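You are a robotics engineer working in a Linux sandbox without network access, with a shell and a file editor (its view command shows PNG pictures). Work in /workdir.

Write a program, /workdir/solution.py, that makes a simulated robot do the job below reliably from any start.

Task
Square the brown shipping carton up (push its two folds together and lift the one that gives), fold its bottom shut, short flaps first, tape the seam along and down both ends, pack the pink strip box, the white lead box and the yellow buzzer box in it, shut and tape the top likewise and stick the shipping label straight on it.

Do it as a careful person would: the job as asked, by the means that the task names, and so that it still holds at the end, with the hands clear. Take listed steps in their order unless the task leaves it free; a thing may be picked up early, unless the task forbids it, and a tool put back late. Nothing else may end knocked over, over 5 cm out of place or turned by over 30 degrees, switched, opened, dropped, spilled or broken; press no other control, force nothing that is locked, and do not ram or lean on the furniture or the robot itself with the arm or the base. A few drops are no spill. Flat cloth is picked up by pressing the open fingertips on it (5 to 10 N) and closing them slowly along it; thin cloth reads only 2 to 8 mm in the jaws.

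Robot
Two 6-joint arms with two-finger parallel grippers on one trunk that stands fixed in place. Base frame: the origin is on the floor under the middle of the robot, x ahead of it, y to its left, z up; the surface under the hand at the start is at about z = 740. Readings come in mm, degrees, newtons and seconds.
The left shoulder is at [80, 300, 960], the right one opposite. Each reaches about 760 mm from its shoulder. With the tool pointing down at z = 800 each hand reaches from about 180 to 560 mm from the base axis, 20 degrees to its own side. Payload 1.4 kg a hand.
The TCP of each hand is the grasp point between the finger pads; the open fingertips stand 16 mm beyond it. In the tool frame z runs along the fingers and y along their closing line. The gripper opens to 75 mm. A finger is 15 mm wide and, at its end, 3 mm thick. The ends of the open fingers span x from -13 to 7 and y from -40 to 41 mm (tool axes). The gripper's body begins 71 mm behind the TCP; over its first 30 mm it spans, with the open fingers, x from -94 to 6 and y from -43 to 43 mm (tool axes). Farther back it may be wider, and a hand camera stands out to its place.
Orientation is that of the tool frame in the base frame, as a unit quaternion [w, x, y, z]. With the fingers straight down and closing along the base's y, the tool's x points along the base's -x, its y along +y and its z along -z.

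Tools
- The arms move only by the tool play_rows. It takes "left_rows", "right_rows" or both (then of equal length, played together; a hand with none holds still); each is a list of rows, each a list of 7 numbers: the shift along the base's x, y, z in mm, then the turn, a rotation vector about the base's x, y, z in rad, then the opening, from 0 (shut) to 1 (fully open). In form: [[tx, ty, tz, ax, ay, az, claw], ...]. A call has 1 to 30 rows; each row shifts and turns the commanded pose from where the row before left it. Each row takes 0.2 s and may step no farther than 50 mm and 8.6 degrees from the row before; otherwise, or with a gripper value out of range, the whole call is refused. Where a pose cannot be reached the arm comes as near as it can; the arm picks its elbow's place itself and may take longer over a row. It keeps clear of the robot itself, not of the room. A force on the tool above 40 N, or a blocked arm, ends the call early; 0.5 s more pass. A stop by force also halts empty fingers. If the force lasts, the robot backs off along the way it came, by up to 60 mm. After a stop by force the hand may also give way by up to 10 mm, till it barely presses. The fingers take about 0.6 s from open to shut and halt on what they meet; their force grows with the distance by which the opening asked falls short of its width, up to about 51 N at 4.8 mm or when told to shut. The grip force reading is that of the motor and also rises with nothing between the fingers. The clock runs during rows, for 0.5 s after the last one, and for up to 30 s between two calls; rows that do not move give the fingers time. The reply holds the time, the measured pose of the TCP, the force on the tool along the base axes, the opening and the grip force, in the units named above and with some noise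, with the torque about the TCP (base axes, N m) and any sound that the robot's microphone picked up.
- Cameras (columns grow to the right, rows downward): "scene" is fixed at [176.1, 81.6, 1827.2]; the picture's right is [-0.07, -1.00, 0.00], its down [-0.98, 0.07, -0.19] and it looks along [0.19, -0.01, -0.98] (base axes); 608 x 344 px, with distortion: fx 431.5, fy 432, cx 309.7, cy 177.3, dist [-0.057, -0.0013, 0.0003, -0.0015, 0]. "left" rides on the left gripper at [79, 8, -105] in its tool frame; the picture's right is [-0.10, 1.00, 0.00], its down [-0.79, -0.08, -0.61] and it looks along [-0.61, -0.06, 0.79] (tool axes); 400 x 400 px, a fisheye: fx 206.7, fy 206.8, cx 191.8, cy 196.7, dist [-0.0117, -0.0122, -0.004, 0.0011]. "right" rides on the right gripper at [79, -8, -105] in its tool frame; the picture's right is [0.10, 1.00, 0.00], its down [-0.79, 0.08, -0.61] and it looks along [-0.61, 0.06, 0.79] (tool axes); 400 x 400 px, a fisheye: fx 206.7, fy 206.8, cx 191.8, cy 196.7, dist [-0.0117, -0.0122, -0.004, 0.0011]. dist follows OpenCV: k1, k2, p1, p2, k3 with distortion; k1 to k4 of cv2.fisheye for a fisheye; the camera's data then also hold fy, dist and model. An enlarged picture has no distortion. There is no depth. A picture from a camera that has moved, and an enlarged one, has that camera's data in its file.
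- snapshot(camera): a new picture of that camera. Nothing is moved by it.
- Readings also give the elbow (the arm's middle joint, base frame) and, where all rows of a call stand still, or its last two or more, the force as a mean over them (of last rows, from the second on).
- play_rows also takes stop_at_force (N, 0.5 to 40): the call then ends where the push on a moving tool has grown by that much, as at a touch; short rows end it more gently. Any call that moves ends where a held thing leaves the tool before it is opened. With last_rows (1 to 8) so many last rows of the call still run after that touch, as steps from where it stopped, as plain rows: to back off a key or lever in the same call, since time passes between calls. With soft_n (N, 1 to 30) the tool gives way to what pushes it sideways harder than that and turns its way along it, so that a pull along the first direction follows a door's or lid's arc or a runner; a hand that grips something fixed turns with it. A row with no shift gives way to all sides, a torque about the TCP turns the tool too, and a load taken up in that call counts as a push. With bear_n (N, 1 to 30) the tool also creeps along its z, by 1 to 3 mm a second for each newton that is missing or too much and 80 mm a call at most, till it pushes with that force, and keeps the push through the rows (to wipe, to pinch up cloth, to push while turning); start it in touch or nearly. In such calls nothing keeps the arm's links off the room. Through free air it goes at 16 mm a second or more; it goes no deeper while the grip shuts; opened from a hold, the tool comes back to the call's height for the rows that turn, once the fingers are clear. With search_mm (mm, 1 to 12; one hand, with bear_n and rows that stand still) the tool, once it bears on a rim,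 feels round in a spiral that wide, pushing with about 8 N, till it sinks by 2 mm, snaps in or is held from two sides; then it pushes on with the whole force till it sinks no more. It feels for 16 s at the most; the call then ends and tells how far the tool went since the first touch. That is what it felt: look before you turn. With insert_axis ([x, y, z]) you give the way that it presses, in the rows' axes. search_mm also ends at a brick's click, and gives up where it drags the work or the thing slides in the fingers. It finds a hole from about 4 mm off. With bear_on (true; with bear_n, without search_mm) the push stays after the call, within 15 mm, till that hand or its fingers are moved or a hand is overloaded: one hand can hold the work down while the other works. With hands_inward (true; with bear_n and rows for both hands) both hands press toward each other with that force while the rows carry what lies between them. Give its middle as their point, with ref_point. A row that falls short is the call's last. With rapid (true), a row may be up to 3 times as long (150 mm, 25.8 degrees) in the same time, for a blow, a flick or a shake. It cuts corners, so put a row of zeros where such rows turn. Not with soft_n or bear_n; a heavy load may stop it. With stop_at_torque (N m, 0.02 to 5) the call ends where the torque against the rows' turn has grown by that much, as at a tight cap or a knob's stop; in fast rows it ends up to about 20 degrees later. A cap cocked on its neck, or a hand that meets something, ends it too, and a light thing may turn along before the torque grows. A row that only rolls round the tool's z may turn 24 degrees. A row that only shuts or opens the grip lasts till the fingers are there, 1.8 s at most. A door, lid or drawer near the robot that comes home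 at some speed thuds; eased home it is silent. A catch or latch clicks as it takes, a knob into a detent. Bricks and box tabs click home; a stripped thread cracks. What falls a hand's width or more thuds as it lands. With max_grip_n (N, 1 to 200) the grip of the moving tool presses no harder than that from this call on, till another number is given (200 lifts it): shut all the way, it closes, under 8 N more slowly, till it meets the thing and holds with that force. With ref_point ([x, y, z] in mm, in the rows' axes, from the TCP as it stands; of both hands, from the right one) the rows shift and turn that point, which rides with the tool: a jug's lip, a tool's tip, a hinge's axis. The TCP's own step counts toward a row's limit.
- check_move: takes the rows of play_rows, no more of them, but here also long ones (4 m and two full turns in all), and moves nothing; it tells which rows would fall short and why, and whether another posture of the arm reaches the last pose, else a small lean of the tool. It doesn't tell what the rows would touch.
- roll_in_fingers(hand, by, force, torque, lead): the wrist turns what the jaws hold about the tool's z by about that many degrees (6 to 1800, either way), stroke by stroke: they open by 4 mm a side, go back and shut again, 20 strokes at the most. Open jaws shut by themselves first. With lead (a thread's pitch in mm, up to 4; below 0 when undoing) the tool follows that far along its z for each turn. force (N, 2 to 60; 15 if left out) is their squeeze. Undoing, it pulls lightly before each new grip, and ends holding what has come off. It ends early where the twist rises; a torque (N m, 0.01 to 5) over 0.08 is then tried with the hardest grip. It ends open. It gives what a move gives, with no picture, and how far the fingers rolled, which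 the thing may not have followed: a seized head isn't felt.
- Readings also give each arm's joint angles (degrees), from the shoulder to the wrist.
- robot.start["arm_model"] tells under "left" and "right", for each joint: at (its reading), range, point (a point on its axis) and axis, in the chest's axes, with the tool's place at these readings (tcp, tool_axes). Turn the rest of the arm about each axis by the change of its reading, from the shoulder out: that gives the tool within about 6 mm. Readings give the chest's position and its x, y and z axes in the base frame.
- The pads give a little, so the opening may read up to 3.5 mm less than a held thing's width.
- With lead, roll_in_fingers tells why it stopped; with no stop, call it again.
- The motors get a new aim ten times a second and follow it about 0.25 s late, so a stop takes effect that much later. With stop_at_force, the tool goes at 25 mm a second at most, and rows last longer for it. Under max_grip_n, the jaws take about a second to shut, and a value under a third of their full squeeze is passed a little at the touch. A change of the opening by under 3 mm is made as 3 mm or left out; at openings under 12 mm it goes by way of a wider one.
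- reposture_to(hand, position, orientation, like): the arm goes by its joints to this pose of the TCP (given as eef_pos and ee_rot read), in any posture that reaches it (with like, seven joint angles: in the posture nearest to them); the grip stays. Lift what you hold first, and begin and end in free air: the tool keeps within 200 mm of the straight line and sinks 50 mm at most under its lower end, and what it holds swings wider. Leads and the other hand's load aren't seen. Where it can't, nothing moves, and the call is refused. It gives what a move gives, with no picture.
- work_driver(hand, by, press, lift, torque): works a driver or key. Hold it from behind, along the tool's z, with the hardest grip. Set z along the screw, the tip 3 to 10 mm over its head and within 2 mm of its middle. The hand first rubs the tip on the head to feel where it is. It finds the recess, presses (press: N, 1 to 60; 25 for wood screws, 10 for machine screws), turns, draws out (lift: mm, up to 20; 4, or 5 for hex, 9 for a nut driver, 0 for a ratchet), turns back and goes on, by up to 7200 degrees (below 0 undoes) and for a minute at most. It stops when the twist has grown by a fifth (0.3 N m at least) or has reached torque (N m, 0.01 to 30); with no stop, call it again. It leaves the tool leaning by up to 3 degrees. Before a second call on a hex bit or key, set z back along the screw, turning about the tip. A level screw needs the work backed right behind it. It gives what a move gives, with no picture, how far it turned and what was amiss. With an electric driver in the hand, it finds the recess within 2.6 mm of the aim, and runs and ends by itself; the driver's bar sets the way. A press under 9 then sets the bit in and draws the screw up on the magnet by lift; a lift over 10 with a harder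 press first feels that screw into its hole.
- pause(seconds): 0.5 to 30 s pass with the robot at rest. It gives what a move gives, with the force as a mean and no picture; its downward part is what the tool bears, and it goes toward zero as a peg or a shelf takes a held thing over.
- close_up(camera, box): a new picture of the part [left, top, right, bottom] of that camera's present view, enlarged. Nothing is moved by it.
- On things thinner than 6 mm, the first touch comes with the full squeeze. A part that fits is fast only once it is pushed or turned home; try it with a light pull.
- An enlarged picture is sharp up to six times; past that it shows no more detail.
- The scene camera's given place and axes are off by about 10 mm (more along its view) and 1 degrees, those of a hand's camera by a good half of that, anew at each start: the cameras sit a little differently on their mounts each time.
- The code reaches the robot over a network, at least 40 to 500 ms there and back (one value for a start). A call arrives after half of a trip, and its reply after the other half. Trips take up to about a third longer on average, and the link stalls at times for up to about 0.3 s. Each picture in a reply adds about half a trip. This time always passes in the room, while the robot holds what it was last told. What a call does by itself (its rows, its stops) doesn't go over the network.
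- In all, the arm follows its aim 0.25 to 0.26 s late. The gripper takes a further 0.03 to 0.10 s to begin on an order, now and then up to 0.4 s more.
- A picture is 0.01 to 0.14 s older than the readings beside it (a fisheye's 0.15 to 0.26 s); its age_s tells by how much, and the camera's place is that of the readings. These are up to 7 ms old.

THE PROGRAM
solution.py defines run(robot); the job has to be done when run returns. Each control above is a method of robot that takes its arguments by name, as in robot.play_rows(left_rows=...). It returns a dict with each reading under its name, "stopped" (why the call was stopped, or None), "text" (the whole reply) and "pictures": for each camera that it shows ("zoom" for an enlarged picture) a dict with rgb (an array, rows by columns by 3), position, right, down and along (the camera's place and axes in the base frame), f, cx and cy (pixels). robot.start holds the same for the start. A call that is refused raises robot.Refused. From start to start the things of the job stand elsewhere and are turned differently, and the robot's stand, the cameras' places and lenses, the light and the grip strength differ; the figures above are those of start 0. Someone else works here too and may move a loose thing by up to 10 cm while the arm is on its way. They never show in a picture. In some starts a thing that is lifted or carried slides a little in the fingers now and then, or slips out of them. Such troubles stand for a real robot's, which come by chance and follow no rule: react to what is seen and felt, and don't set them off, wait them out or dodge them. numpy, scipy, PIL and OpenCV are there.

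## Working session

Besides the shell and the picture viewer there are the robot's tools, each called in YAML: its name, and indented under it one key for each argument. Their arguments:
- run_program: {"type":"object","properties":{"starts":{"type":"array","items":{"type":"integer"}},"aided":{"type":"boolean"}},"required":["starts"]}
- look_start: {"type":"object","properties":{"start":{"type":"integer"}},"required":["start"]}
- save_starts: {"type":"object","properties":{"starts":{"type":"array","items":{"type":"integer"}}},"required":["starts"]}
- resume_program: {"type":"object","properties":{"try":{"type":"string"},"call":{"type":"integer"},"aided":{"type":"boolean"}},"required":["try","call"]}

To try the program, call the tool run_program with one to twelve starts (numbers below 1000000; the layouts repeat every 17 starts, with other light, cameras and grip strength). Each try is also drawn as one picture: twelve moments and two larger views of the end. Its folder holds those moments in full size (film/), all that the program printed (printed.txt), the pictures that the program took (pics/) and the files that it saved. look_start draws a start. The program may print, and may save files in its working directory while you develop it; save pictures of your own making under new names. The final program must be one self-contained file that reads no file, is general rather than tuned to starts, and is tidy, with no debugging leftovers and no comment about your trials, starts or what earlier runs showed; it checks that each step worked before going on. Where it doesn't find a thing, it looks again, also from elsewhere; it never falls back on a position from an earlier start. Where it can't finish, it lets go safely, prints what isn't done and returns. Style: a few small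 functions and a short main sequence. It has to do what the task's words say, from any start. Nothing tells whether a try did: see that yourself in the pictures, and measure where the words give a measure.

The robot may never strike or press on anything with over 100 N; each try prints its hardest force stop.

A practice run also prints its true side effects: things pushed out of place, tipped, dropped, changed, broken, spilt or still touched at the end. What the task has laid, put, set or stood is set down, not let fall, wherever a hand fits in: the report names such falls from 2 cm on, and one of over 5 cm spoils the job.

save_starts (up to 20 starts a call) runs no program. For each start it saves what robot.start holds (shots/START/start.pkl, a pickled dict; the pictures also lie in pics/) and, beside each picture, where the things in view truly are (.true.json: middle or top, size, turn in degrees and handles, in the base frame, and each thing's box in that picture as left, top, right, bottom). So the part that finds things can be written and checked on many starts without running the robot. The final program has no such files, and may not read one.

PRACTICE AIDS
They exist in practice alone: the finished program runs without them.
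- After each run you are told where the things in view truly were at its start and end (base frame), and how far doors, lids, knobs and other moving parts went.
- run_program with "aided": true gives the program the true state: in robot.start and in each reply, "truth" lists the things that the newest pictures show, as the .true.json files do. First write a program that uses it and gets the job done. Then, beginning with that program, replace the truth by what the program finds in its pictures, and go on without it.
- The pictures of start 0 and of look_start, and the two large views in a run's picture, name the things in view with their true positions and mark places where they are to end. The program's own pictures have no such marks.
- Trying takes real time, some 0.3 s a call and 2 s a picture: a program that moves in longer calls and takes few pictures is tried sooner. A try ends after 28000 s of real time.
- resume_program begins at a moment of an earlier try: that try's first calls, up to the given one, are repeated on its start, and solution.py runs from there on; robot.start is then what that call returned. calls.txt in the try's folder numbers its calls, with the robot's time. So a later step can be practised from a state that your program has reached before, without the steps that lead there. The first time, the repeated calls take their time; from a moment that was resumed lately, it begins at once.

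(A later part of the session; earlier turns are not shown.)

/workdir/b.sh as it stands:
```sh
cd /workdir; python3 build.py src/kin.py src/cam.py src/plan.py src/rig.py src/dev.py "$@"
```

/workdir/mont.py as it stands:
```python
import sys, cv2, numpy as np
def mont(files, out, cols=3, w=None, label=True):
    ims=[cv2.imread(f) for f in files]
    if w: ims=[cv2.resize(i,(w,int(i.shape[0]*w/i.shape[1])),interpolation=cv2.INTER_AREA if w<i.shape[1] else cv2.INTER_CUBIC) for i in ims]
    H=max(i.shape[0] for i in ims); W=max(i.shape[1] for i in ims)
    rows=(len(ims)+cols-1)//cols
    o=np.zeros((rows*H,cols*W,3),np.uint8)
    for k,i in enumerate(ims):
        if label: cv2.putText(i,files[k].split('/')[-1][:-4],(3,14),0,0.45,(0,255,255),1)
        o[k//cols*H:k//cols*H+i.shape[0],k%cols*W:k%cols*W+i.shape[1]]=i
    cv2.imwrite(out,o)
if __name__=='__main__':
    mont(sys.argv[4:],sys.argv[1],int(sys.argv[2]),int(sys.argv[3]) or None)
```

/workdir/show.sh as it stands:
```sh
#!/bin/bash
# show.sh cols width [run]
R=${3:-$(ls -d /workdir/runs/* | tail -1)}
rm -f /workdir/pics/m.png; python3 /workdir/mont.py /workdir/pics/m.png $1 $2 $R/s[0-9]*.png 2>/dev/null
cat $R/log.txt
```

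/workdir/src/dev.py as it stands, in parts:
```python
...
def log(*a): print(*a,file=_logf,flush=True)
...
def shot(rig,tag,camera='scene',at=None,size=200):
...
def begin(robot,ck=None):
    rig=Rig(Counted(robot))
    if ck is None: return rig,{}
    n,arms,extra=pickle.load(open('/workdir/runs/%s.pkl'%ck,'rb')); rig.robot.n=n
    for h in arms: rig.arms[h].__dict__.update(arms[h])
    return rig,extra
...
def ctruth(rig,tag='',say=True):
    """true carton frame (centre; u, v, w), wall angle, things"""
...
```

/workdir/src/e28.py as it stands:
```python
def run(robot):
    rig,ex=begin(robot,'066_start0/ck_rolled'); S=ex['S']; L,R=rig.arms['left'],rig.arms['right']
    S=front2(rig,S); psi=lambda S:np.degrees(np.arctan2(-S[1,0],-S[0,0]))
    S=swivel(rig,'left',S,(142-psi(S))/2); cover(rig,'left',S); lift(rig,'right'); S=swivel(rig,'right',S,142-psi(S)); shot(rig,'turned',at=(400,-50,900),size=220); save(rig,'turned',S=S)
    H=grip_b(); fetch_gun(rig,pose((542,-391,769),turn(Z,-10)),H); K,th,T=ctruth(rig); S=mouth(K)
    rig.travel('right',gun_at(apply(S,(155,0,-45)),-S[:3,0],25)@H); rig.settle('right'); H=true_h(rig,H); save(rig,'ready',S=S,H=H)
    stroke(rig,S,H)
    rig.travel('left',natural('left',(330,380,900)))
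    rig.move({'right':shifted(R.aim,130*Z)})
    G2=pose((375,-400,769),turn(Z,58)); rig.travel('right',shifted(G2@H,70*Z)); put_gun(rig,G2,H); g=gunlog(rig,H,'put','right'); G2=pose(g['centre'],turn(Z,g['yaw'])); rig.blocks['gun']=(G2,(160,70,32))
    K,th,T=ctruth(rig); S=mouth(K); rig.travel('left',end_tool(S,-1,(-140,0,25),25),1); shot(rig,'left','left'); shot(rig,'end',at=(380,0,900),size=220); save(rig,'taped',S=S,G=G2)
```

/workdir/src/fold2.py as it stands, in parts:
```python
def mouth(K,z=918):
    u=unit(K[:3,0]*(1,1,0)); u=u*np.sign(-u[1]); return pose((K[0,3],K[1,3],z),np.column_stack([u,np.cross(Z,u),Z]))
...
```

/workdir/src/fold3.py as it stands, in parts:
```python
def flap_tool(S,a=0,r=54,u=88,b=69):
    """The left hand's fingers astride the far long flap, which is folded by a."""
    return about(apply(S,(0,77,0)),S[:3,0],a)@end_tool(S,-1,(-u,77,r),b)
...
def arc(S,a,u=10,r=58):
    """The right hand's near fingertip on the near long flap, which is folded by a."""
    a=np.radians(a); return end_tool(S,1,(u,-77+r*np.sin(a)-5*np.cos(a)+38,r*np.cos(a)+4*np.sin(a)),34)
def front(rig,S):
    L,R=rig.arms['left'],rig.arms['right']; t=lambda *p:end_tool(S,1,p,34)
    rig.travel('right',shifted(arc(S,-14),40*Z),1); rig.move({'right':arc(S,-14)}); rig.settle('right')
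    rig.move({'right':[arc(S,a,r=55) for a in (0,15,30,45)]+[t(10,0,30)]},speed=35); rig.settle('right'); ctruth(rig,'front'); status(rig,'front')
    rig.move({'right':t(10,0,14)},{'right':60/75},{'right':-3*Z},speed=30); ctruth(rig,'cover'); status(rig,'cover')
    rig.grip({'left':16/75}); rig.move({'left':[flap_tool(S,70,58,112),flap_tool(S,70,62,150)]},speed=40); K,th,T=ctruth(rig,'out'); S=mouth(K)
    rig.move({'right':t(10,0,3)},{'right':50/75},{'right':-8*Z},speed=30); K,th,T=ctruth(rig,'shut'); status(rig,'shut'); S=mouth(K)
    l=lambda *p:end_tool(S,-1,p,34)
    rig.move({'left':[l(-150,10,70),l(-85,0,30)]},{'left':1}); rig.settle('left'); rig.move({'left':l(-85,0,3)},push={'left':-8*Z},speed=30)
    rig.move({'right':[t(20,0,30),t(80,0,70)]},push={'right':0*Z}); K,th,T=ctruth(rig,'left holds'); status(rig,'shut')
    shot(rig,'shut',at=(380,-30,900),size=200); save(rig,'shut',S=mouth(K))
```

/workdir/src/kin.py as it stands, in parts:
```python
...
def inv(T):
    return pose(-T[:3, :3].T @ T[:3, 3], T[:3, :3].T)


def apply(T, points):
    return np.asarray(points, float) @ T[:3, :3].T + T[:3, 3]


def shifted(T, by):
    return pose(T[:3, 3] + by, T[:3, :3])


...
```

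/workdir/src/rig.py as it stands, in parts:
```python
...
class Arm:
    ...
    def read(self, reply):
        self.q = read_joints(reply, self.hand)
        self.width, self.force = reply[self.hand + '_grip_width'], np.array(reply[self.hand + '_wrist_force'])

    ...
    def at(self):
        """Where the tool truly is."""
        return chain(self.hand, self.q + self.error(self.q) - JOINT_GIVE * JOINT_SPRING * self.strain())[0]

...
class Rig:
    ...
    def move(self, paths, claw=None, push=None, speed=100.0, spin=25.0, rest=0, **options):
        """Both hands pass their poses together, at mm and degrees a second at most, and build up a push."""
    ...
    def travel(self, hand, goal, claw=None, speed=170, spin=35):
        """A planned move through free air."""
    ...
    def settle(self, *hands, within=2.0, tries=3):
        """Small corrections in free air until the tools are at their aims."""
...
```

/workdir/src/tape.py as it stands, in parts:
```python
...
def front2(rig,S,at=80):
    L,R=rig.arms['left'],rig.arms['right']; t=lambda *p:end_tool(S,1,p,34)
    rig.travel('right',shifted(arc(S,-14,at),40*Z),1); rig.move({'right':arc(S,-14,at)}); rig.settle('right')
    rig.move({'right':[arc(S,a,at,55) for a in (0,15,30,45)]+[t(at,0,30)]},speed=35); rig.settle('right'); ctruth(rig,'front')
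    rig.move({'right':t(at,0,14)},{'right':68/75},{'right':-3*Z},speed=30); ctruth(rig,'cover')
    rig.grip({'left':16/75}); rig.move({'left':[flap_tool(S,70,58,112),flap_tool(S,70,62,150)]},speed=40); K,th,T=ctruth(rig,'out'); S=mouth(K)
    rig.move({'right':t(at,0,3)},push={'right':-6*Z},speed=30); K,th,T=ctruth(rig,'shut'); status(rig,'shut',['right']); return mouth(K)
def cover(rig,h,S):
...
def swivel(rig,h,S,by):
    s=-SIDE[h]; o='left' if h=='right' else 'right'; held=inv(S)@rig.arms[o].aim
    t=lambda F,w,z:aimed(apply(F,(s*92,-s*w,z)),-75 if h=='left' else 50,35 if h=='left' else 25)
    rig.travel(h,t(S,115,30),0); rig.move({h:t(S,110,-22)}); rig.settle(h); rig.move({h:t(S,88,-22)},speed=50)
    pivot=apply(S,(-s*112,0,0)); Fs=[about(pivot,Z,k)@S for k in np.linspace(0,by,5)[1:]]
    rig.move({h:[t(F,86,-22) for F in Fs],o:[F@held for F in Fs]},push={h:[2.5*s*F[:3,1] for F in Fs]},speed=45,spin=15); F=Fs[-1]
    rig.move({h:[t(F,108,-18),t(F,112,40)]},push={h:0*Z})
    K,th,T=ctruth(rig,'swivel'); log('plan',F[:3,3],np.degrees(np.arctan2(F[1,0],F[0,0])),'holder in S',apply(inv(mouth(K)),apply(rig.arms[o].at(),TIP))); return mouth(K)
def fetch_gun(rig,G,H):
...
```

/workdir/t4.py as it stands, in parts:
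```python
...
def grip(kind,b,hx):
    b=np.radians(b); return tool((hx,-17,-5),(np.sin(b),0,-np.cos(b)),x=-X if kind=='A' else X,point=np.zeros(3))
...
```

```bash
cd /workdir && ./show.sh 2 450 | cut -c1-200
```

```text
   front th=90 bB=69 fB=4 lB=88 lT=-1 rB=88 | c [409.  -39.1 866.4] yaw -77.6 uz 0.00 v [ 0. -0. -1.] 
   cover th=89 bB=69 fB=3 lB=88 lT=-1 rB=90 | c [409.4 -39.  866.5] yaw -77.3 uz -0.00 v [ 0.  0. -1.] 
   out th=88 bB=39 fB=1 lB=85 lT=-1 rB=88 | c [408.6 -33.1 866.4] yaw -70.2 uz 0.00 v [ 0. -0. -1.] 
   shut th=87 bB=39 bT=9 lB=85 lT=-1 rB=97 | c [443.2 -16.1 866.1] yaw -64.8 uz 0.00 v [-0. -0. -1.] 
shut t189 r at [ 429.5 -127.5  931.2] err [-10.   -8.4  -1.4] 3.2deg F [-5.9 -2.7  5.5] w 67.8
   swivel th=87 bB=39 bT=3 lB=84 lT=-1 rB=98 | c [425.1 -31.4 866.3] yaw -45.7 uz -0.00 v [-0. -0. -1.] 
plan [421.  -29.9 918. ] -51.40413121814729 holder in S [ 77.  -58.1  -0.5]
UNREACHABLE right [ 441.3 -131.   977.6] (array([  16.4,   42.5,   47.9,  100.5,   32.4, -109.9]), np.float64(-12.54052829866066))
UNREACHABLE right [ 452.3 -143.1  981.1] (array([  15.4,   38.7,   52.7,   94. ,   30.2, -104. ]), np.float64(-5.950314429422292))
   swivel th=91 bB=30 bT=1 fB=-5 lB=86 rB=83 rT=1 | c [590.  -90.7 932.2] yaw -126.3 uz -0.66 v [ 0.32  0.58 -0.75] 
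plan [435.2 -20.3 918. ] -38.00000000000002 holder in S [  29.4 -274.7  -28. ]
CHECKPOINT turned call 168
put gun ([384.0, -411.0, 769.0], 58.0, 0) mine [ 376.5 -402.9  839.8] roller [ 494.8 -310.2  839.9] err [ 1.4 -3.  -3.9] F [ 0.8  0.4 -2.3] [] []
B gun ([396.0, -418.0, 806.0], 59.0, 1) mine [ 387.5 -412.8  805.3] roller [ 505.5 -319.8  806.2] err [ 3.7 -2.1 -2.8] F [-0.1 -0.3 -6.9] [] []
    th=91 bB=30 fT=2 lB=86 rB=83 rT=1 | c [568.9   0.7 866.4] yaw -95.1 uz 0.00 v [ 0. -0. -1.] 
true gun ([557.0, -258.0, 991.0], 80.0, 92) mine [ 545.4 -258.8  978.5] roller [ 555.3 -153.6  871.7] err [ 0.3  0.1 -1.3] F [-0.8  0.9 -7.6] [] []
CHECKPOINT ready call 203
touch roller [ 83.4 -18.2 -33.2] F [-5.1 -0.9 -3.8] []
up roller [75.8 -8.4 12.7] F [ 0.2 -1.1 -7.9] []
    th=91 bB=30 fT=2 lB=86 rB=83 rT=1 | c [561.6  45.3 866.4] yaw -94.3 uz -0.00 v [ 0.  0. -1.] 
corner roller [103.9   7.1  36.1] F [-5.5 -1.4 -6.7] []
top roller [ 39.6 -38.3 -51.8] F [-5.5 -3.7 -5.7] []
    th=91 bB=30 fT=2 lB=86 rB=83 rT=1 | c [547.4  86.5 866.3] yaw -94.6 uz 0.00 v [ 0. -0. -1.] 
UNREACHABLE left [759.8  17.8 985.9] (array([-12.4,  74.2,  13.8,  88.6, -54.9,  25.8]), np.float64(-261.38640615532273))
   left off th=90 bT=4 fB=2 fT=1 lB=85 rB=84 rT=1 | c [651.   87.8 883.6] yaw -88.1 uz -0.00 v [-0.66 -0.02 -0.75] 
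UNREACHABLE right [ 574.2  133.1 1105.9] (array([ 52.6,  63.6,  13.8,  41.6, -61.1,   0.1]), np.float64(-57.67598461938053))
end roller [-11.  -36.3 -47.3] F [ 2.3 -2.7 -1.7] []
    th=90 bT=7 fB=2 fT=1 lB=85 rB=84 rT=1 | c [645.1 174.6 868. ] yaw -77.2 uz 0.00 v [-0.81 -0.18 -0.56] 
UNREACHABLE left [745.6   6.  983.8] (array([-13.5,  74.1,  13.8,  87.2, -54.8,  23.9]), np.float64(-245.95746500623426))
STOP ['left hand out of reach, approached as far as the arm can: row 1 (row 1: the arm would meet the other arm; short by 9.0 mm and 1.0 degrees)']
UNREACHABLE left [614.9 -29.4 925.9] (array([-19.2,  76.1,  13.8,  77.2, -54. ,  14.2]), np.float64(-102.14752980841223))
STOP ['left hand out of reach, approached as far as the arm can: row 8 (row 8: the arm would meet the other arm; short by 4.0 mm and 1.0 degrees)']
hold t300 l at [517.8  64.1 900.9] err [0. 0. 0.] 0.0deg F [-8.2  6.8  9.8] w 74.0
CHECKPOINT hold call 220
UNREACHABLE right [ 585.2  254.7 1034.4] (array([ 59. ,  76.1,  13.8,  33. , -74.1, -24.1]), np.float64(-151.01889629654707))
STOP ['right hand out of reach, approached as far as the arm can: row 7 (row 7: the arm would meet the other arm; short by 5.0 mm and 2.0 degrees)']
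corner roller [ 32.3 -52.  -31.6] F [-1.  -5.6 -2.4] []
UNREACHABLE right [ 584.3  244.7 1032.4] (array([ 58.7,  76.1,  13.8,  32.3, -73.8, -24.8]), np.float64(-141.05921044506636))
STOP stopped in row 2 (left hand): the arm was blocked (forearm on the other arm); the commanded pose is now the measured one
touch roller [ 32.9 -51.9 -33.9] F [0.7 1.9 0.2] []
    th=90 bT=7 fB=1 fT=2 lB=85 rB=84 rT=2 | c [656.7 173.5 863. ] yaw -76.6 uz -0.00 v [-0.85 -0.2  -0.49] 
UNREACHABLE right [584.3 244.7 992.4] (array([ 58.7,  79.5,  13.8,  28.9, -73.8, -24.8]), np.float64(-132.59470152320299))
down roller [ 62.7 -39.6 -13. ] F [ 0.4 -5.9  1.1] []
    th=90 bT=6 fB=1 fT=2 lB=85 rB=85 rT=1 | c [663.5 180.8 861.9] yaw -76.7 uz -0.00 v [-0.86 -0.2  -0.47] 
UNREACHABLE right [583.7 238.  996.3] (array([ 58.4,  78.7,  13.8,  30.1, -72.9, -21.8]), np.float64(-126.35515263608212))
tilt roller [ 17.3 -36.2 -53.5] F [-2.6 -4.2 -2.6] []
UNREACHABLE right [ 580.   196.8 1019.9] (array([ 55.6,  73.1,  13.8,  35. , -63.6,   3.4]), np.float64(-77.64279550667713))
pull roller [ -9.6 -27.  -63.2] F [-1.9 -5.1  3.4] []
    th=90 bT=6 fB=1 fT=4 lB=85 rB=85 rT=1 | c [666.  186.4 861. ] yaw -77.6 uz -0.00 v [-0.86 -0.19 -0.47] 
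UNREACHABLE left [759.8  17.8 985.9] (array([-12.4,  74.2,  13.8,  88.6, -54.9,  25.8]), np.float64(-261.38640615532273))
TIGHT left -4.240351550783849 [320.9 377.3 913.2]
UNREACHABLE left [728.6  27.6 978.6] (array([-12.2,  74. ,  13.8,  88.4, -54.7,  25.8]), np.float64(-221.45619748031783))
UNREACHABLE right [ 580.   196.8 1149.9] (array([ 55.6,  62.1,  13.8,  46. , -63.6,   3.4]), np.float64(-124.78619984710124))
UNREACHABLE right [ 564.9  170.5 1135.1] (array([ 55.3,  61.9,  13.8,  46.4, -63. ,   3.9]), np.float64(-92.71264382253166))
put gun ([381.0, -403.0, 769.0], 58.0, 0) mine [ 372.7 -403.1  843.8] roller [ 490.3 -309.8  839.8] err [-2.4 -3.4  0.8] F [ 1.1  0.7 -2.3] [] []
    th=89 fB=1 fT=2 lB=84 rT=1 | c [608.4 235.7 818.8] yaw -79.3 uz 0.00 v [-0.98 -0.18 -0.  ] 
UNREACHABLE left [540.4 373.8 936.8] (array([ 12.3,  64.8,  13.8, 102.2, -25. ,  91.8]), np.float64(-14.2418747764485))
CHECKPOINT taped call 248
```

View /workdir/pics/m.png

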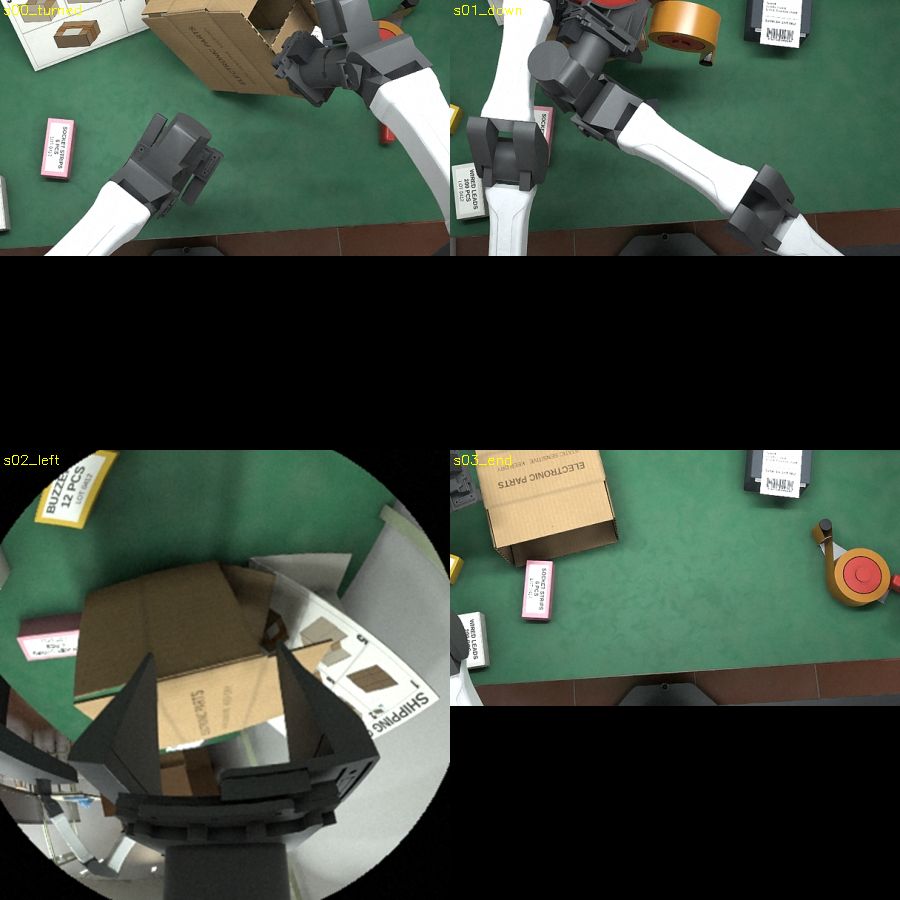

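```bash
cd /workdir && python3 - <<'E'
s=open('src/tape.py').read()
s=s.replace("shifted(arc(S,-14,at),40*Z),1); rig.move({'right':arc(S,-14,at)})","shifted(arc(S,-14),40*Z),1); rig.move({'right':arc(S,-14)})").replace("[arc(S,a,at,55) for a in (0,15,30,45)]+[t(at,0,30)]","[arc(S,a,r=55) for a in (0,15,30,45)]+[t(10,0,30)]")
s=s.replace("rig.move({'right':t(at,0,14)},{'right':68/75},{'right':-3*Z},speed=30); ctruth(rig,'cover')","rig.move({'right':[t(10,0,18),t(at,0,16)]},{'right':68/75},{'right':[-2*Z,-2*Z]},speed=40); need(rig,'cover',60)")
s=s.replace("K,th,T=ctruth(rig,'shut'); status","K,th,T=need(rig,'shut'); status").replace("K,th,T=ctruth(rig,'swivel')","K,th,T=need(rig,'swivel')")
s='''class Abort(Exception): pass
def need(rig,tag,least=80,face='bottom'):
    K,th,T=ctruth(rig,tag)
    if any(t['now']<least for n,t in T.items() if n in ('c front %s flap'%face,'c back %s flap'%face)): shot(rig,'abort',at=(400,-50,900),size=220); raise Abort(tag)
    return K,th,T
'''+s
open('src/tape.py','w').write(s)
E
./b.sh src/fold2.py src/fold3.py src/gun.py src/tape.py src/e28.py
```

```text
(no output)
```

resume_program:
  try: "066_start0"
  call: 127
  aided: true

```text
start 0: the program crashed; ended at 184 s after 13 calls; force stops 0; side effects: ship carton back bottom is still touched; ship carton right bottom is still touched; ship carton front bottom is still touched; picture: runs/076_start0/film.png
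truly, at the start (base frame, mm): pink strip box middle [420.0, 270.0, 758.0], turned 171.0 degrees; brown shipping carton inside top [348.0, 84.0, 818.0], turned -87.0 degrees; white lead box middle [317.0, 406.0, 759.0], turned -175.0 degrees; yellow buzzer box middle [477.0, 471.0, 757.0], turned 65.0 degrees; shipping label middle [613.0, -229.0, 815.0], turned -101.0 degrees; brown shipping carton back bottom flap middle [311.0, -68.0, 751.0], turned to 0.0 degrees (shut 90.0, open 0.0); brown shipping carton front bottom flap middle [303.0, 81.0, 742.0], turned to 0.0 degrees (shut 90.0, open 0.0); brown shipping carton left bottom flap middle [306.0, 117.0, 748.0], turned to 0.0 degrees (shut 90.0, open 0.0); brown shipping carton back wall middle [400.0, -64.0, 751.0], turned to 178.0 degrees (shut 90.0, open 0.0); brown shipping carton left wall middle [390.0, 121.0, 748.0], turned to 2.0 degrees (shut 90.0, open 0.0); brown shipping carton back top flap middle [489.0, -59.0, 751.0], turned to 0.0 degrees (shut 90.0, open 0.0); brown shipping carton front top flap middle [481.0, 91.0, 742.0], turned to 0.0 degrees (shut 90.0, open 0.0); brown shipping carton left top flap middle [475.0, 126.0, 748.0], turned to 0.0 degrees (shut 90.0, open 0.0)
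truly, at the end (base frame, mm): brown shipping carton middle [336.0, -57.0, 866.0], turned -78.0 degrees; pink strip box middle [420.0, 270.0, 758.0], turned 171.0 degrees; brown shipping carton inside top [411.0, -41.0, 911.0], turned -78.0 degrees; white lead box middle [317.0, 406.0, 759.0], turned -175.0 degrees; yellow buzzer box middle [477.0, 471.0, 757.0], turned 65.0 degrees; shipping label middle [613.0, -229.0, 815.0], turned -101.0 degrees; brown shipping carton right bottom flap middle [426.0, -112.0, 915.0], turned to 87.9 degrees (shut 90.0, open 0.0); brown shipping carton left bottom flap middle [396.0, 33.0, 914.0], turned to 88.8 degrees (shut 90.0, open 0.0); brown shipping carton left wall middle [387.0, 70.0, 867.0], turned to 91.1 degrees (shut 90.0, open 0.0); brown shipping carton front bottom flap middle [337.0, -57.0, 955.0], turned to 2.5 degrees (shut 90.0, open 0.0); brown shipping carton right wall middle [435.0, -149.0, 867.0], turned to 91.1 degrees (shut 90.0, open 0.0); brown shipping carton back bottom flap middle [451.0, -29.0, 931.0], turned to 69.2 degrees (shut 90.0, open 0.0); brown shipping carton back wall middle [486.0, -21.0, 867.0], turned to 88.9 degrees (shut 90.0, open 0.0); brown shipping carton left top flap middle [388.0, 71.0, 782.0], turned to -1.3 degrees (shut 90.0, open 0.0); brown shipping carton right top flap middle [435.0, -149.0, 782.0], turned to -0.0 degrees (shut 90.0, open 0.0); brown shipping carton front top flap middle [337.0, -57.0, 778.0], turned to 0.5 degrees (shut 90.0, open 0.0)
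truly, parts that move: brown shipping carton back bottom flap turns from 90 (shut) to 0 (open) degrees: 0 at the start, 0 to 69.4 on the way, 69.2 at the end; brown shipping carton front bottom flap turns from 90 (shut) to 0 (open) degrees: 0 at the start, -1.3 to 5.8 on the way, 2.5 at the end; brown shipping carton left bottom flap turns from 90 (shut) to 0 (open) degrees: 0 at the start, 0 to 88.8 on the way, 88.8 at the end; brown shipping carton back wall turns from 90 (shut) to 0 (open) degrees: 178 at the start, 88.9 to 178 on the way, 88.9 at the end; brown shipping carton left wall turns from 90 (shut) to 0 (open) degrees: 2 at the start, 2 to 91.1 on the way, 91.1 at the end; brown shipping carton back top flap turns from 90 (shut) to 0 (open) degrees: 0 at the start, -0.4 to 0.7 on the way, 0.7 at the end; brown shipping carton front top flap turns from 90 (shut) to 0 (open) degrees: 0 at the start, -0.4 to 1.1 on the way, 0.5 at the end; brown shipping carton left top flap turns from 90 (shut) to 0 (open) degrees: 0 at the start, -1.3 to 0 on the way, -1.3 at the end
Traceback (most recent call last):
  File "solution.py", line 694, in run
    S=front2(rig,S); psi=lambda S:np.degrees(np.arctan2(-S[1,0],-S[0,0]))
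  File "solution.py", line 648, in front2
    rig.move({'right':[t(10,0,18),t(at,0,16)]},{'right':68/75},{'right':[-2*Z,-2*Z]},speed=40); need(rig,'cover',60)
                                                                                                ~~~~^^^^^^^^^^^^^^^^
  File "solution.py", line 631, in need
    if any(t['now']<least for n,t in T.items() if n in ('c front %s flap'%face,'c back %s flap'%face)): shot(rig,'abort',at=(400,-50,900),size=220); raise Abort(tag)
                                                                                                                                                     ^^^^^^^^^^^^^^^^
<run_path>.Abort: cover
```

```bash
cd /workdir && ./show.sh 2 450 | cut -c1-200
```

```text
   front th=87 bB=69 fB=6 lB=88 lT=-1 rB=89 | c [411.2 -32.5 866.5] yaw -78.1 uz -0.00 v [ 0.  0. -1.] 
   cover th=91 bB=69 fB=2 lB=89 lT=-1 rB=88 | c [411.  -39.3 867. ] yaw -77.8 uz 0.00 v [ 0.01  0.   -1.  ] 
```

View /workdir/pics/m.png

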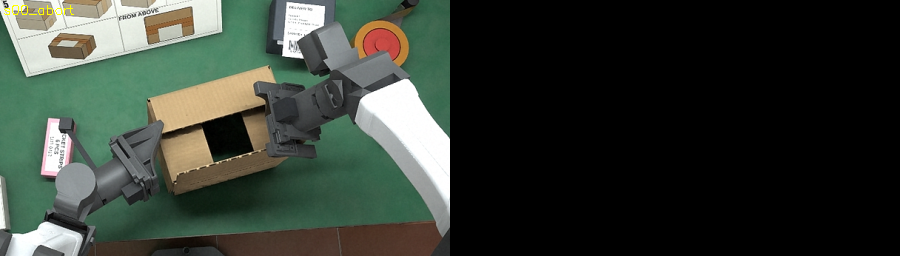

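```bash
cd /workdir && tail -4 runs/067_start0/solution.py | cut -c1-300; cat runs/067_start0/log.txt runs/066_start0/log.txt | cut -c1-160
```

```text
    rig,ex=begin(robot,'066_start0/ck_rolled'); K,th,T=ctruth(rig,'begin'); S=mouth(K)
    front(rig,S)


   begin th=87 bB=67 fB=-1 lB=87 lT=-1 rB=89 | c [387.  -47.8 872.4] yaw -85.3 uz 0.03 v [ 0.04 -0.03 -1.  ] 
   front th=88 bB=69 fB=58 lB=89 lT=-1 rB=89 | c [388.  -42.5 866.3] yaw -84.3 uz 0.00 v [ 0.  0. -1.] 
front t182 l at [406.3  63.1 936.4] err [ 3.3  2.5 -2. ] 1.6deg F [ 1.7 -0.1  2.1] w 2.4
front t182 r at [385.7 -65.5 964.8] err [-3.   3.6  5.2] 1.2deg F [-0.6  1.4  1.4] w 75.0
   cover th=88 bB=69 fB=65 lB=89 lT=-1 rB=89 | c [391.  -41.2 866.3] yaw -83.7 uz -0.00 v [ 0.  0. -1.] 
cover t184 l at [408.   64.5 936.2] err [ 5.   3.9 -2.2] 2.3deg F [1.5 0.4 1.2] w 2.4
cover t184 r at [386.5 -65.5 960.5] err [-2.2  3.6 16.9] 2.2deg F [ 1.9 -0.7 15.2] w 60.0
   out th=88 bB=64 fB=71 lB=89 lT=-1 rB=89 | c [391.  -41.  866.3] yaw -83.3 uz -0.00 v [ 0.  0. -1.] 
   shut th=87 bB=84 bT=2 fB=86 lB=90 lT=-1 rB=90 | c [393.5 -40.5 866.3] yaw -83.5 uz -0.00 v [-0.  0. -1.] 
shut t188 l at [388.1 118.3 938.2] err [-1.3 -0.7 -2. ] 0.3deg F [ 2.2 -1.6 -3.1] w 15.6
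shut t188 r at [393.1 -61.8 940.8] err [-0.4  0.4  8.2] 1.1deg F [-3.3 -2.8  9.4] w 49.8
   left holds th=87 bB=90 bT=2 fB=90 lB=90 lT=-1 rB=90 | c [393.5 -40.3 866.3] yaw -83.5 uz 0.00 v [ 0. -0. -1.] 
shut t199 l at [372.4  61.9 934. ] err [-10.2   6.6   1.4] 2.1deg F [ 0.4  3.4 18.5] w 74.8
shut t199 r at [ 408.1 -131.2  998.2] err [ 4.3  0.1 -1.4] 0.6deg F [ 0.5  0.8 -1.4] w 50.2
CHECKPOINT shut call 153
   begin th=87 bT=-2 fB=-2 fT=2 lB=61 lT=-1 rB=123 | c [382.8 -30.5 866.3] yaw -87.5 uz -0.00 v [ 0.  0. -1.] 
   free th=87 bB=-4 fB=-2 fT=1 lB=61 lT=-1 rB=103 | c [388.  -43.8 866.3] yaw -88.5 uz 0.00 v [ 0. -0. -1.] 
pinch t146 l at [465.4  62.2 975.9] err [ 3.2 -0.1  1. ] 0.8deg F [-2.3 -0.3  0.6] w 2.4
   taken th=87 fB=-1 lB=61 lT=-1 rB=100 | c [384.5 -44.5 866.6] yaw -87.1 uz -0.00 v [ 0.  0. -1.] 
CHECKPOINT taken call 115
   bridge th=87 fB=-1 lB=93 lT=-1 rB=115 | c [383.  -43.5 866.3] yaw -87.9 uz 0.00 v [ 0. -0. -1.] 
bridge t158 l at [465.3  62.6 975.7] err [3.1 0.3 0.7] 0.9deg F [-0.8  2.4  0. ] w 2.6
bridge t158 r at [338.  -14.4 928.3] err [ -2.7 -10.4  -4.8] 3.6deg F [-1.2 -4.2  9.8] w 0.0
   40 th=87 bB=38 fB=-1 lB=96 lT=-1 rB=118 | c [381.5 -39.8 866.3] yaw -86.0 uz 0.00 v [ 0. -0. -1.] 
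40 t162 l at [421.6  67.3 961.8] err [2.  5.9 0.2] 1.9deg F [5.  4.7 2.2] w 2.6
40 t162 r at [336.3 -12.  924.1] err [-4.4 -8.  -9. ] 3.4deg F [-0.6 -3.8  8.3] w 0.0
   76 th=87 bB=67 fB=-1 lB=87 lT=-1 rB=91 | c [387.  -47.8 872.4] yaw -85.3 uz 0.03 v [ 0.04 -0.03 -1.  ] 
76 t167 l at [405.8  59.5 941.5] err [ 2.8 -1.1  3.1] 0.9deg F [0.6 0.6 3.9] w 2.6
76 t167 r at [ 343.8  -77.1 1030.9] err [-0.5 -1.1 -0.2] 0.2deg F [ 0.4 -0.1 -1.3] w 0.0
CHECKPOINT rolled call 127
    th=87 bB=67 fB=-1 lB=87 lT=-1 rB=89 | c [387.  -47.8 872.4] yaw -85.3 uz 0.03 v [ 0.04 -0.03 -1.  ] 
   front 25 th=88 bB=69 fB=36 lB=88 lT=-1 rB=89 | c [394.5 -40.  866.3] yaw -83.1 uz -0.00 v [-0.  0. -1.] 
front t179 l at [410.4  65.8 935.9] err [ 7.3  5.3 -2.5] 2.9deg F [2.6 1.1 2.6] w 2.4
front t179 r at [ 389.6  -69.  1000.4] err [19.9  1.7 16.6] 6.1deg F [-5.1 -2.7  4.7] w 75.0
   front 50 th=88 bB=69 fB=62 lB=89 lT=-1 rB=89 | c [394.5 -40.  866.3] yaw -83.0 uz 0.00 v [-0. -0. -1.] 
front t181 l at [410.4  65.8 935.9] err [ 7.3  5.3 -2.5] 2.9deg F [0.9 0.8 2.1] w 2.4
front t181 r at [412.4 -64.7 973.5] err [21.5  4.3  3.6] 4.7deg F [-5.1 -2.2  3.8] w 74.8
   front 78 th=88 bB=70 fB=66 lB=89 lT=-1 rB=89 | c [394.  -39.7 866.3] yaw -83.1 uz -0.00 v [ 0.  0. -1.] 
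front t183 l at [410.1  66.  936. ] err [ 7.1  5.4 -2.4] 3.0deg F [1.8 1.5 1.4] w 2.4
front t183 r at [414.7 -63.7 970.1] err [ 9.3  4.1 24.6] 4.8deg F [-0.5 -1.7 15.3] w 74.8
   cover th=88 bB=70 fB=66 lB=89 lT=-1 rB=89 | c [394.6 -39.2 866.3] yaw -83.0 uz -0.00 v [ 0.  0. -1.] 
   out th=88 bB=66 fB=85 lB=90 lT=-1 rB=89 | c [380.7 -44.5 866.3] yaw -83.7 uz -0.00 v [ 0.  0. -1.] 
   shut th=87 bB=67 fB=46 lB=89 lT=-1 rB=89 | c [381.6 -44.5 866.3] yaw -83.7 uz -0.00 v [-0.  0. -1.] 
shut t190 l at [386.8 118.6 937.8] err [-2.5 -0.4 -2.4] 0.4deg F [ 1.9 -1.5 -1.9] w 15.6
shut t190 r at [401.7 -67.  945.9] err [13.   2.2 12.4] 4.6deg F [-0.1 -2.  16.2] w 45.2
CHECKPOINT shut call 148
```

```bash
cd /workdir && python3 - <<'E'
s=open('src/tape.py').read()
s=s.replace("    rig.travel('right',shifted(arc(S,-14),40*Z),1)","    rig.move({'left':shifted(L.aim,-4*Z)},push={'left':-4*Z}); ctruth(rig,'weigh')\n    rig.travel('right',shifted(arc(S,-14),40*Z),1)")
s=s.replace("rig.grip({'left':16/75}); rig.move({'left':[flap_tool(S,70,58,112)","rig.move({'left':flap_tool(S,69)},push={'left':0*Z}); rig.grip({'left':16/75}); rig.move({'left':[flap_tool(S,70,58,112)")
open('src/tape.py','w').write(s)
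E
./b.sh src/fold2.py src/fold3.py src/gun.py src/tape.py src/e28.py
```

```text
(no output)
```

resume_program:
  try: "066_start0"
  call: 127
  aided: true

```text
start 0: the program crashed; ended at 185 s after 14 calls; force stops 0; side effects: ship carton back bottom is still touched; ship carton right bottom is still touched; ship carton front bottom is still touched; picture: runs/077_start0/film.png
truly, at the start (base frame, mm): pink strip box middle [420.0, 270.0, 758.0], turned 171.0 degrees; brown shipping carton inside top [348.0, 84.0, 818.0], turned -87.0 degrees; white lead box middle [317.0, 406.0, 759.0], turned -175.0 degrees; yellow buzzer box middle [477.0, 471.0, 757.0], turned 65.0 degrees; shipping label middle [613.0, -229.0, 815.0], turned -101.0 degrees; brown shipping carton back bottom flap middle [311.0, -68.0, 751.0], turned to 0.0 degrees (shut 90.0, open 0.0); brown shipping carton front bottom flap middle [303.0, 81.0, 742.0], turned to 0.0 degrees (shut 90.0, open 0.0); brown shipping carton left bottom flap middle [306.0, 117.0, 748.0], turned to 0.0 degrees (shut 90.0, open 0.0); brown shipping carton back wall middle [400.0, -64.0, 751.0], turned to 178.0 degrees (shut 90.0, open 0.0); brown shipping carton left wall middle [390.0, 121.0, 748.0], turned to 2.0 degrees (shut 90.0, open 0.0); brown shipping carton back top flap middle [489.0, -59.0, 751.0], turned to 0.0 degrees (shut 90.0, open 0.0); brown shipping carton front top flap middle [481.0, 91.0, 742.0], turned to 0.0 degrees (shut 90.0, open 0.0); brown shipping carton left top flap middle [475.0, 126.0, 748.0], turned to 0.0 degrees (shut 90.0, open 0.0)
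truly, at the end (base frame, mm): brown shipping carton middle [337.0, -62.0, 866.0], turned -77.0 degrees; pink strip box middle [420.0, 270.0, 758.0], turned 171.0 degrees; brown shipping carton inside top [412.0, -44.0, 911.0], turned -77.0 degrees; white lead box middle [317.0, 406.0, 759.0], turned -175.0 degrees; yellow buzzer box middle [477.0, 471.0, 757.0], turned 65.0 degrees; shipping label middle [613.0, -229.0, 815.0], turned -101.0 degrees; brown shipping carton right bottom flap middle [426.0, -113.0, 915.0], turned to 87.6 degrees (shut 90.0, open 0.0); brown shipping carton left bottom flap middle [396.0, 31.0, 914.0], turned to 89.2 degrees (shut 90.0, open 0.0); brown shipping carton left wall middle [386.0, 68.0, 866.0], turned to 92.4 degrees (shut 90.0, open 0.0); brown shipping carton front bottom flap middle [339.0, -61.0, 955.0], turned to 2.2 degrees (shut 90.0, open 0.0); brown shipping carton right wall middle [437.0, -150.0, 866.0], turned to 92.4 degrees (shut 90.0, open 0.0); brown shipping carton back bottom flap middle [450.0, -28.0, 930.0], turned to 71.0 degrees (shut 90.0, open 0.0); brown shipping carton back wall middle [485.0, -20.0, 866.0], turned to 87.6 degrees (shut 90.0, open 0.0); brown shipping carton left top flap middle [385.0, 69.0, 782.0], turned to -1.3 degrees (shut 90.0, open 0.0); brown shipping carton right top flap middle [437.0, -150.0, 782.0], turned to -0.0 degrees (shut 90.0, open 0.0); brown shipping carton front top flap middle [337.0, -62.0, 778.0], turned to -0.3 degrees (shut 90.0, open 0.0)
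truly, parts that move: brown shipping carton back bottom flap turns from 90 (shut) to 0 (open) degrees: 0 at the start, 0 to 71.5 on the way, 71 at the end; brown shipping carton front bottom flap turns from 90 (shut) to 0 (open) degrees: 0 at the start, -1.3 to 7 on the way, 2.2 at the end; brown shipping carton left bottom flap turns from 90 (shut) to 0 (open) degrees: 0 at the start, 0 to 89.2 on the way, 89.2 at the end; brown shipping carton back wall turns from 90 (shut) to 0 (open) degrees: 178 at the start, 87.6 to 178 on the way, 87.6 at the end; brown shipping carton left wall turns from 90 (shut) to 0 (open) degrees: 2 at the start, 2 to 92.4 on the way, 92.4 at the end; brown shipping carton back top flap turns from 90 (shut) to 0 (open) degrees: 0 at the start, -0.4 to 3.2 on the way, 1.1 at the end; brown shipping carton front top flap turns from 90 (shut) to 0 (open) degrees: 0 at the start, -1.6 to 2.7 on the way, -0.3 at the end; brown shipping carton left top flap turns from 90 (shut) to 0 (open) degrees: 0 at the start, -1.3 to 0 on the way, -1.3 at the end
Traceback (most recent call last):
  File "solution.py", line 695, in run
    S=front2(rig,S); psi=lambda S:np.degrees(np.arctan2(-S[1,0],-S[0,0]))
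  File "solution.py", line 649, in front2
    rig.move({'right':[t(10,0,18),t(at,0,16)]},{'right':68/75},{'right':[-2*Z,-2*Z]},speed=40); need(rig,'cover',60)
                                                                                                ~~~~^^^^^^^^^^^^^^^^
  File "solution.py", line 631, in need
    if any(t['now']<least for n,t in T.items() if n in ('c front %s flap'%face,'c back %s flap'%face)): shot(rig,'abort',at=(400,-50,900),size=220); raise Abort(tag)
                                                                                                                                                     ^^^^^^^^^^^^^^^^
<run_path>.Abort: cover
```

```bash
cd /workdir && ./show.sh 2 450 | cut -c1-200
```

```text
   weigh th=87 bB=70 fB=-1 fT=3 lB=88 lT=-1 rB=89 | c [385.1 -45.8 869.2] yaw -84.9 uz 0.03 v [ 0.   -0.03 -1.  ] 
   front th=87 bB=72 bT=3 fB=7 fT=-2 lB=88 lT=-1 rB=89 | c [410. -35. 869.] yaw -77.1 uz 0.02 v [-0.   -0.02 -1.  ] 
   cover th=92 bB=71 bT=1 fB=2 lB=89 lT=-1 rB=88 | c [411.3 -41.  866.4] yaw -76.7 uz 0.00 v [ 0. -0. -1.] 
```

View /workdir/pics/m.png

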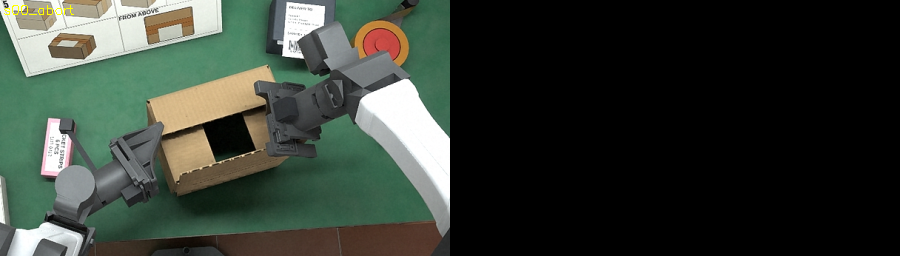

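```bash
cd /workdir && cat > src/e29.py <<'E'
def run(robot):
    rig,ex=begin(robot,'066_start0/ck_rolled'); S=ex['S']; L,R=rig.arms['left'],rig.arms['right']; log(S); K,th,T=ctruth(rig,'begin'); log(mouth(K))
    rig.travel('right',shifted(arc(S,-14),40*Z),1); ctruth(rig,'above'); rig.move({'right':arc(S,-14)}); rig.settle('right')
    for a in (-14,0,8,16,24,34,45):
        rig.move({'right':arc(S,a,r=55)},speed=35); K,th,T=ctruth(rig,'a %d'%a); log('     tip',apply(inv(mouth(K)),apply(R.at(),(-3,38,16))),apply(inv(mouth(K)),apply(R.at(),(-3,-38,16))),R.force,L.force,T['c left bottom flap']['now'],T['c right bottom flap']['now'])
        if a in (-14,16,45): shot(rig,'a%d'%a,'right'); shot(rig,'a%d'%a,'left')
E
./b.sh src/fold2.py src/fold3.py src/gun.py src/tape.py src/e29.py
```

```text
(no output)
```

resume_program:
  try: "066_start0"
  call: 127
  aided: true

```text
start 0: the program ran to its end; ended at 185 s after 26 calls; force stops 0; side effects: ship carton back bottom is still touched; ship carton front bottom is still touched; picture: runs/078_start0/film.png
truly, at the start (base frame, mm): pink strip box middle [420.0, 270.0, 758.0], turned 171.0 degrees; brown shipping carton inside top [348.0, 84.0, 818.0], turned -87.0 degrees; white lead box middle [317.0, 406.0, 759.0], turned -175.0 degrees; yellow buzzer box middle [477.0, 471.0, 757.0], turned 65.0 degrees; shipping label middle [613.0, -229.0, 815.0], turned -101.0 degrees; brown shipping carton back bottom flap middle [311.0, -68.0, 751.0], turned to 0.0 degrees (shut 90.0, open 0.0); brown shipping carton front bottom flap middle [303.0, 81.0, 742.0], turned to 0.0 degrees (shut 90.0, open 0.0); brown shipping carton left bottom flap middle [306.0, 117.0, 748.0], turned to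 0.0 degrees (shut 90.0, open 0.0); brown shipping carton back wall middle [400.0, -64.0, 751.0], turned to 178.0 degrees (shut 90.0, open 0.0); brown shipping carton left wall middle [390.0, 121.0, 748.0], turned to 2.0 degrees (shut 90.0, open 0.0); brown shipping carton back top flap middle [489.0, -59.0, 751.0], turned to 0.0 degrees (shut 90.0, open 0.0); brown shipping carton front top flap middle [481.0, 91.0, 742.0], turned to 0.0 degrees (shut 90.0, open 0.0); brown shipping carton left top flap middle [475.0, 126.0, 748.0], turned to 0.0 degrees (shut 90.0, open 0.0)
truly, at the end (base frame, mm): brown shipping carton middle [325.0, -46.0, 867.0], turned -81.0 degrees; pink strip box middle [420.0, 270.0, 758.0], turned 171.0 degrees; brown shipping carton inside top [401.0, -34.0, 912.0], turned -81.0 degrees; white lead box middle [317.0, 406.0, 759.0], turned -175.0 degrees; yellow buzzer box middle [477.0, 471.0, 757.0], turned 65.0 degrees; shipping label middle [613.0, -229.0, 815.0], turned -101.0 degrees; brown shipping carton front bottom flap middle [330.0, -45.0, 956.0], turned to 6.7 degrees (shut 90.0, open 0.0); brown shipping carton left bottom flap middle [389.0, 35.0, 915.0], turned to 87.4 degrees (shut 90.0, open 0.0); brown shipping carton left wall middle [385.0, 73.0, 866.0], turned to 87.4 degrees (shut 90.0, open 0.0); brown shipping carton right bottom flap middle [415.0, -110.0, 915.0], turned to 89.1 degrees (shut 90.0, open 0.0); brown shipping carton back bottom flap middle [443.0, -34.0, 931.0], turned to 69.1 degrees (shut 90.0, open 0.0); brown shipping carton right wall middle [419.0, -148.0, 868.0], turned to 87.4 degrees (shut 90.0, open 0.0); brown shipping carton back wall middle [478.0, -29.0, 867.0], turned to 92.6 degrees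 (shut 90.0, open 0.0); brown shipping carton left top flap middle [385.0, 73.0, 781.0], turned to -1.3 degrees (shut 90.0, open 0.0); brown shipping carton front top flap middle [325.0, -47.0, 778.0], turned to -0.5 degrees (shut 90.0, open 0.0); brown shipping carton back top flap middle [478.0, -30.0, 778.0], turned to -0.0 degrees (shut 90.0, open 0.0)
truly, parts that move: brown shipping carton back bottom flap turns from 90 (shut) to 0 (open) degrees: 0 at the start, 0 to 69.1 on the way, 69.1 at the end; brown shipping carton front bottom flap turns from 90 (shut) to 0 (open) degrees: 0 at the start, -1.3 to 6.7 on the way, 6.7 at the end; brown shipping carton left bottom flap turns from 90 (shut) to 0 (open) degrees: 0 at the start, 0 to 87.4 on the way, 87.4 at the end; brown shipping carton back wall turns from 90 (shut) to 0 (open) degrees: 178 at the start, 92.6 to 178 on the way, 92.6 at the end; brown shipping carton left wall turns from 90 (shut) to 0 (open) degrees: 2 at the start, 2 to 87.4 on the way, 87.4 at the end; brown shipping carton back top flap turns from 90 (shut) to 0 (open) degrees: 0 at the start, -0.4 to 0 on the way, -0 at the end; brown shipping carton front top flap turns from 90 (shut) to 0 (open) degrees: 0 at the start, -0.5 to 0.6 on the way, -0.5 at the end; brown shipping carton left top flap turns from 90 (shut) to 0 (open) degrees: 0 at the start, -1.3 to 0 on the way, -1.3 at the end
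```

```bash
cd /workdir && ./show.sh 3 400 | cut -c1-200
```

```text
[[  0.1   1.    0.  384.5]
 [ -1.    0.1   0.  -44.5]
 [ -0.   -0.    1.  918. ]
 [  0.    0.    0.    1. ]]
   begin th=87 bB=67 fB=-1 lB=87 lT=-1 rB=89 | c [387.  -47.8 872.3] yaw -85.3 uz 0.03 v [ 0.04 -0.03 -1.  ] 
[[  0.1   1.    0.  387. ]
 [ -1.    0.1   0.  -47.8]
 [  0.   -0.    1.  918. ]
 [  0.    0.    0.    1. ]]
   above th=87 bB=67 fB=-1 lB=87 lT=-1 rB=89 | c [386.7 -48.  872.4] yaw -85.4 uz 0.03 v [ 0.04 -0.02 -1.  ] 
   a -14 th=87 bB=67 fB=-1 lB=87 lT=-1 rB=89 | c [386.5 -48.  872.4] yaw -85.4 uz 0.03 v [ 0.04 -0.03 -1.  ] 
     tip [  3.1 -96.8  55.2] [  5.2 -20.8  55.9] [2.4 1.7 2. ] [1.  0.6 4.4] 87.2 89.1
   a 0 th=87 bB=68 fB=1 lB=87 lT=-1 rB=89 | c [389.1 -46.2 871.4] yaw -84.6 uz 0.02 v [ 0.03 -0.02 -1.  ] 
     tip [  4.9 -91.7  53. ] [  8.2 -15.8  51.8] [-4.1 -0.2 -3.3] [ 1.4 -0.9  3.5] 87.2 89.1
   a 8 th=87 bB=68 fB=2 lB=87 lT=-1 rB=89 | c [391.4 -45.  870.4] yaw -83.9 uz 0.02 v [ 0.02 -0.02 -1.  ] 
     tip [  5.1 -90.4  52.6] [  9.  -14.5  50.4] [-5. -2. -2.] [0.5 0.2 3.7] 87.3 89.1
   a 16 th=87 bB=68 fB=3 lB=87 lT=-1 rB=89 | c [393.6 -43.7 869.3] yaw -83.2 uz 0.02 v [ 0.02 -0.02 -1.  ] 
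     tip [  5.  -89.   51.8] [  9.8 -13.3  48.5] [-6.  -0.7 -2.1] [ 2.3 -0.7  3.3] 87.3 89.1
   a 24 th=87 bB=69 fB=3 lB=87 lT=-1 rB=89 | c [395.4 -42.4 868.7] yaw -82.7 uz 0.02 v [ 0.01 -0.02 -1.  ] 
     tip [  5.7 -87.4  51.1] [ 11.3 -11.7  46.6] [-6.9 -0.9 -0.3] [ 1.5 -1.2  3.1] 87.4 89.1
   a 34 th=87 bB=69 fB=5 lB=87 lT=-1 rB=89 | c [397.5 -41.  867.9] yaw -82.0 uz 0.01 v [ 0.   -0.01 -1.  ] 
     tip [  5.4 -85.4  49.1] [11.7 -9.8 43.4] [-7.9 -2.1 -0.2] [ 1.8 -1.3  1.8] 87.4 89.1
   a 45 th=87 bB=69 fB=7 lB=87 lT=-1 rB=89 | c [401.7 -37.6 867.1] yaw -81.2 uz 0.01 v [ 0.   -0.01 -1.  ] 
     tip [  5.6 -84.7  45.3] [12.7 -9.3 38.4] [-7.5 -2.5  0. ] [ 3.  -1.   1.9] 87.4 89.1
```

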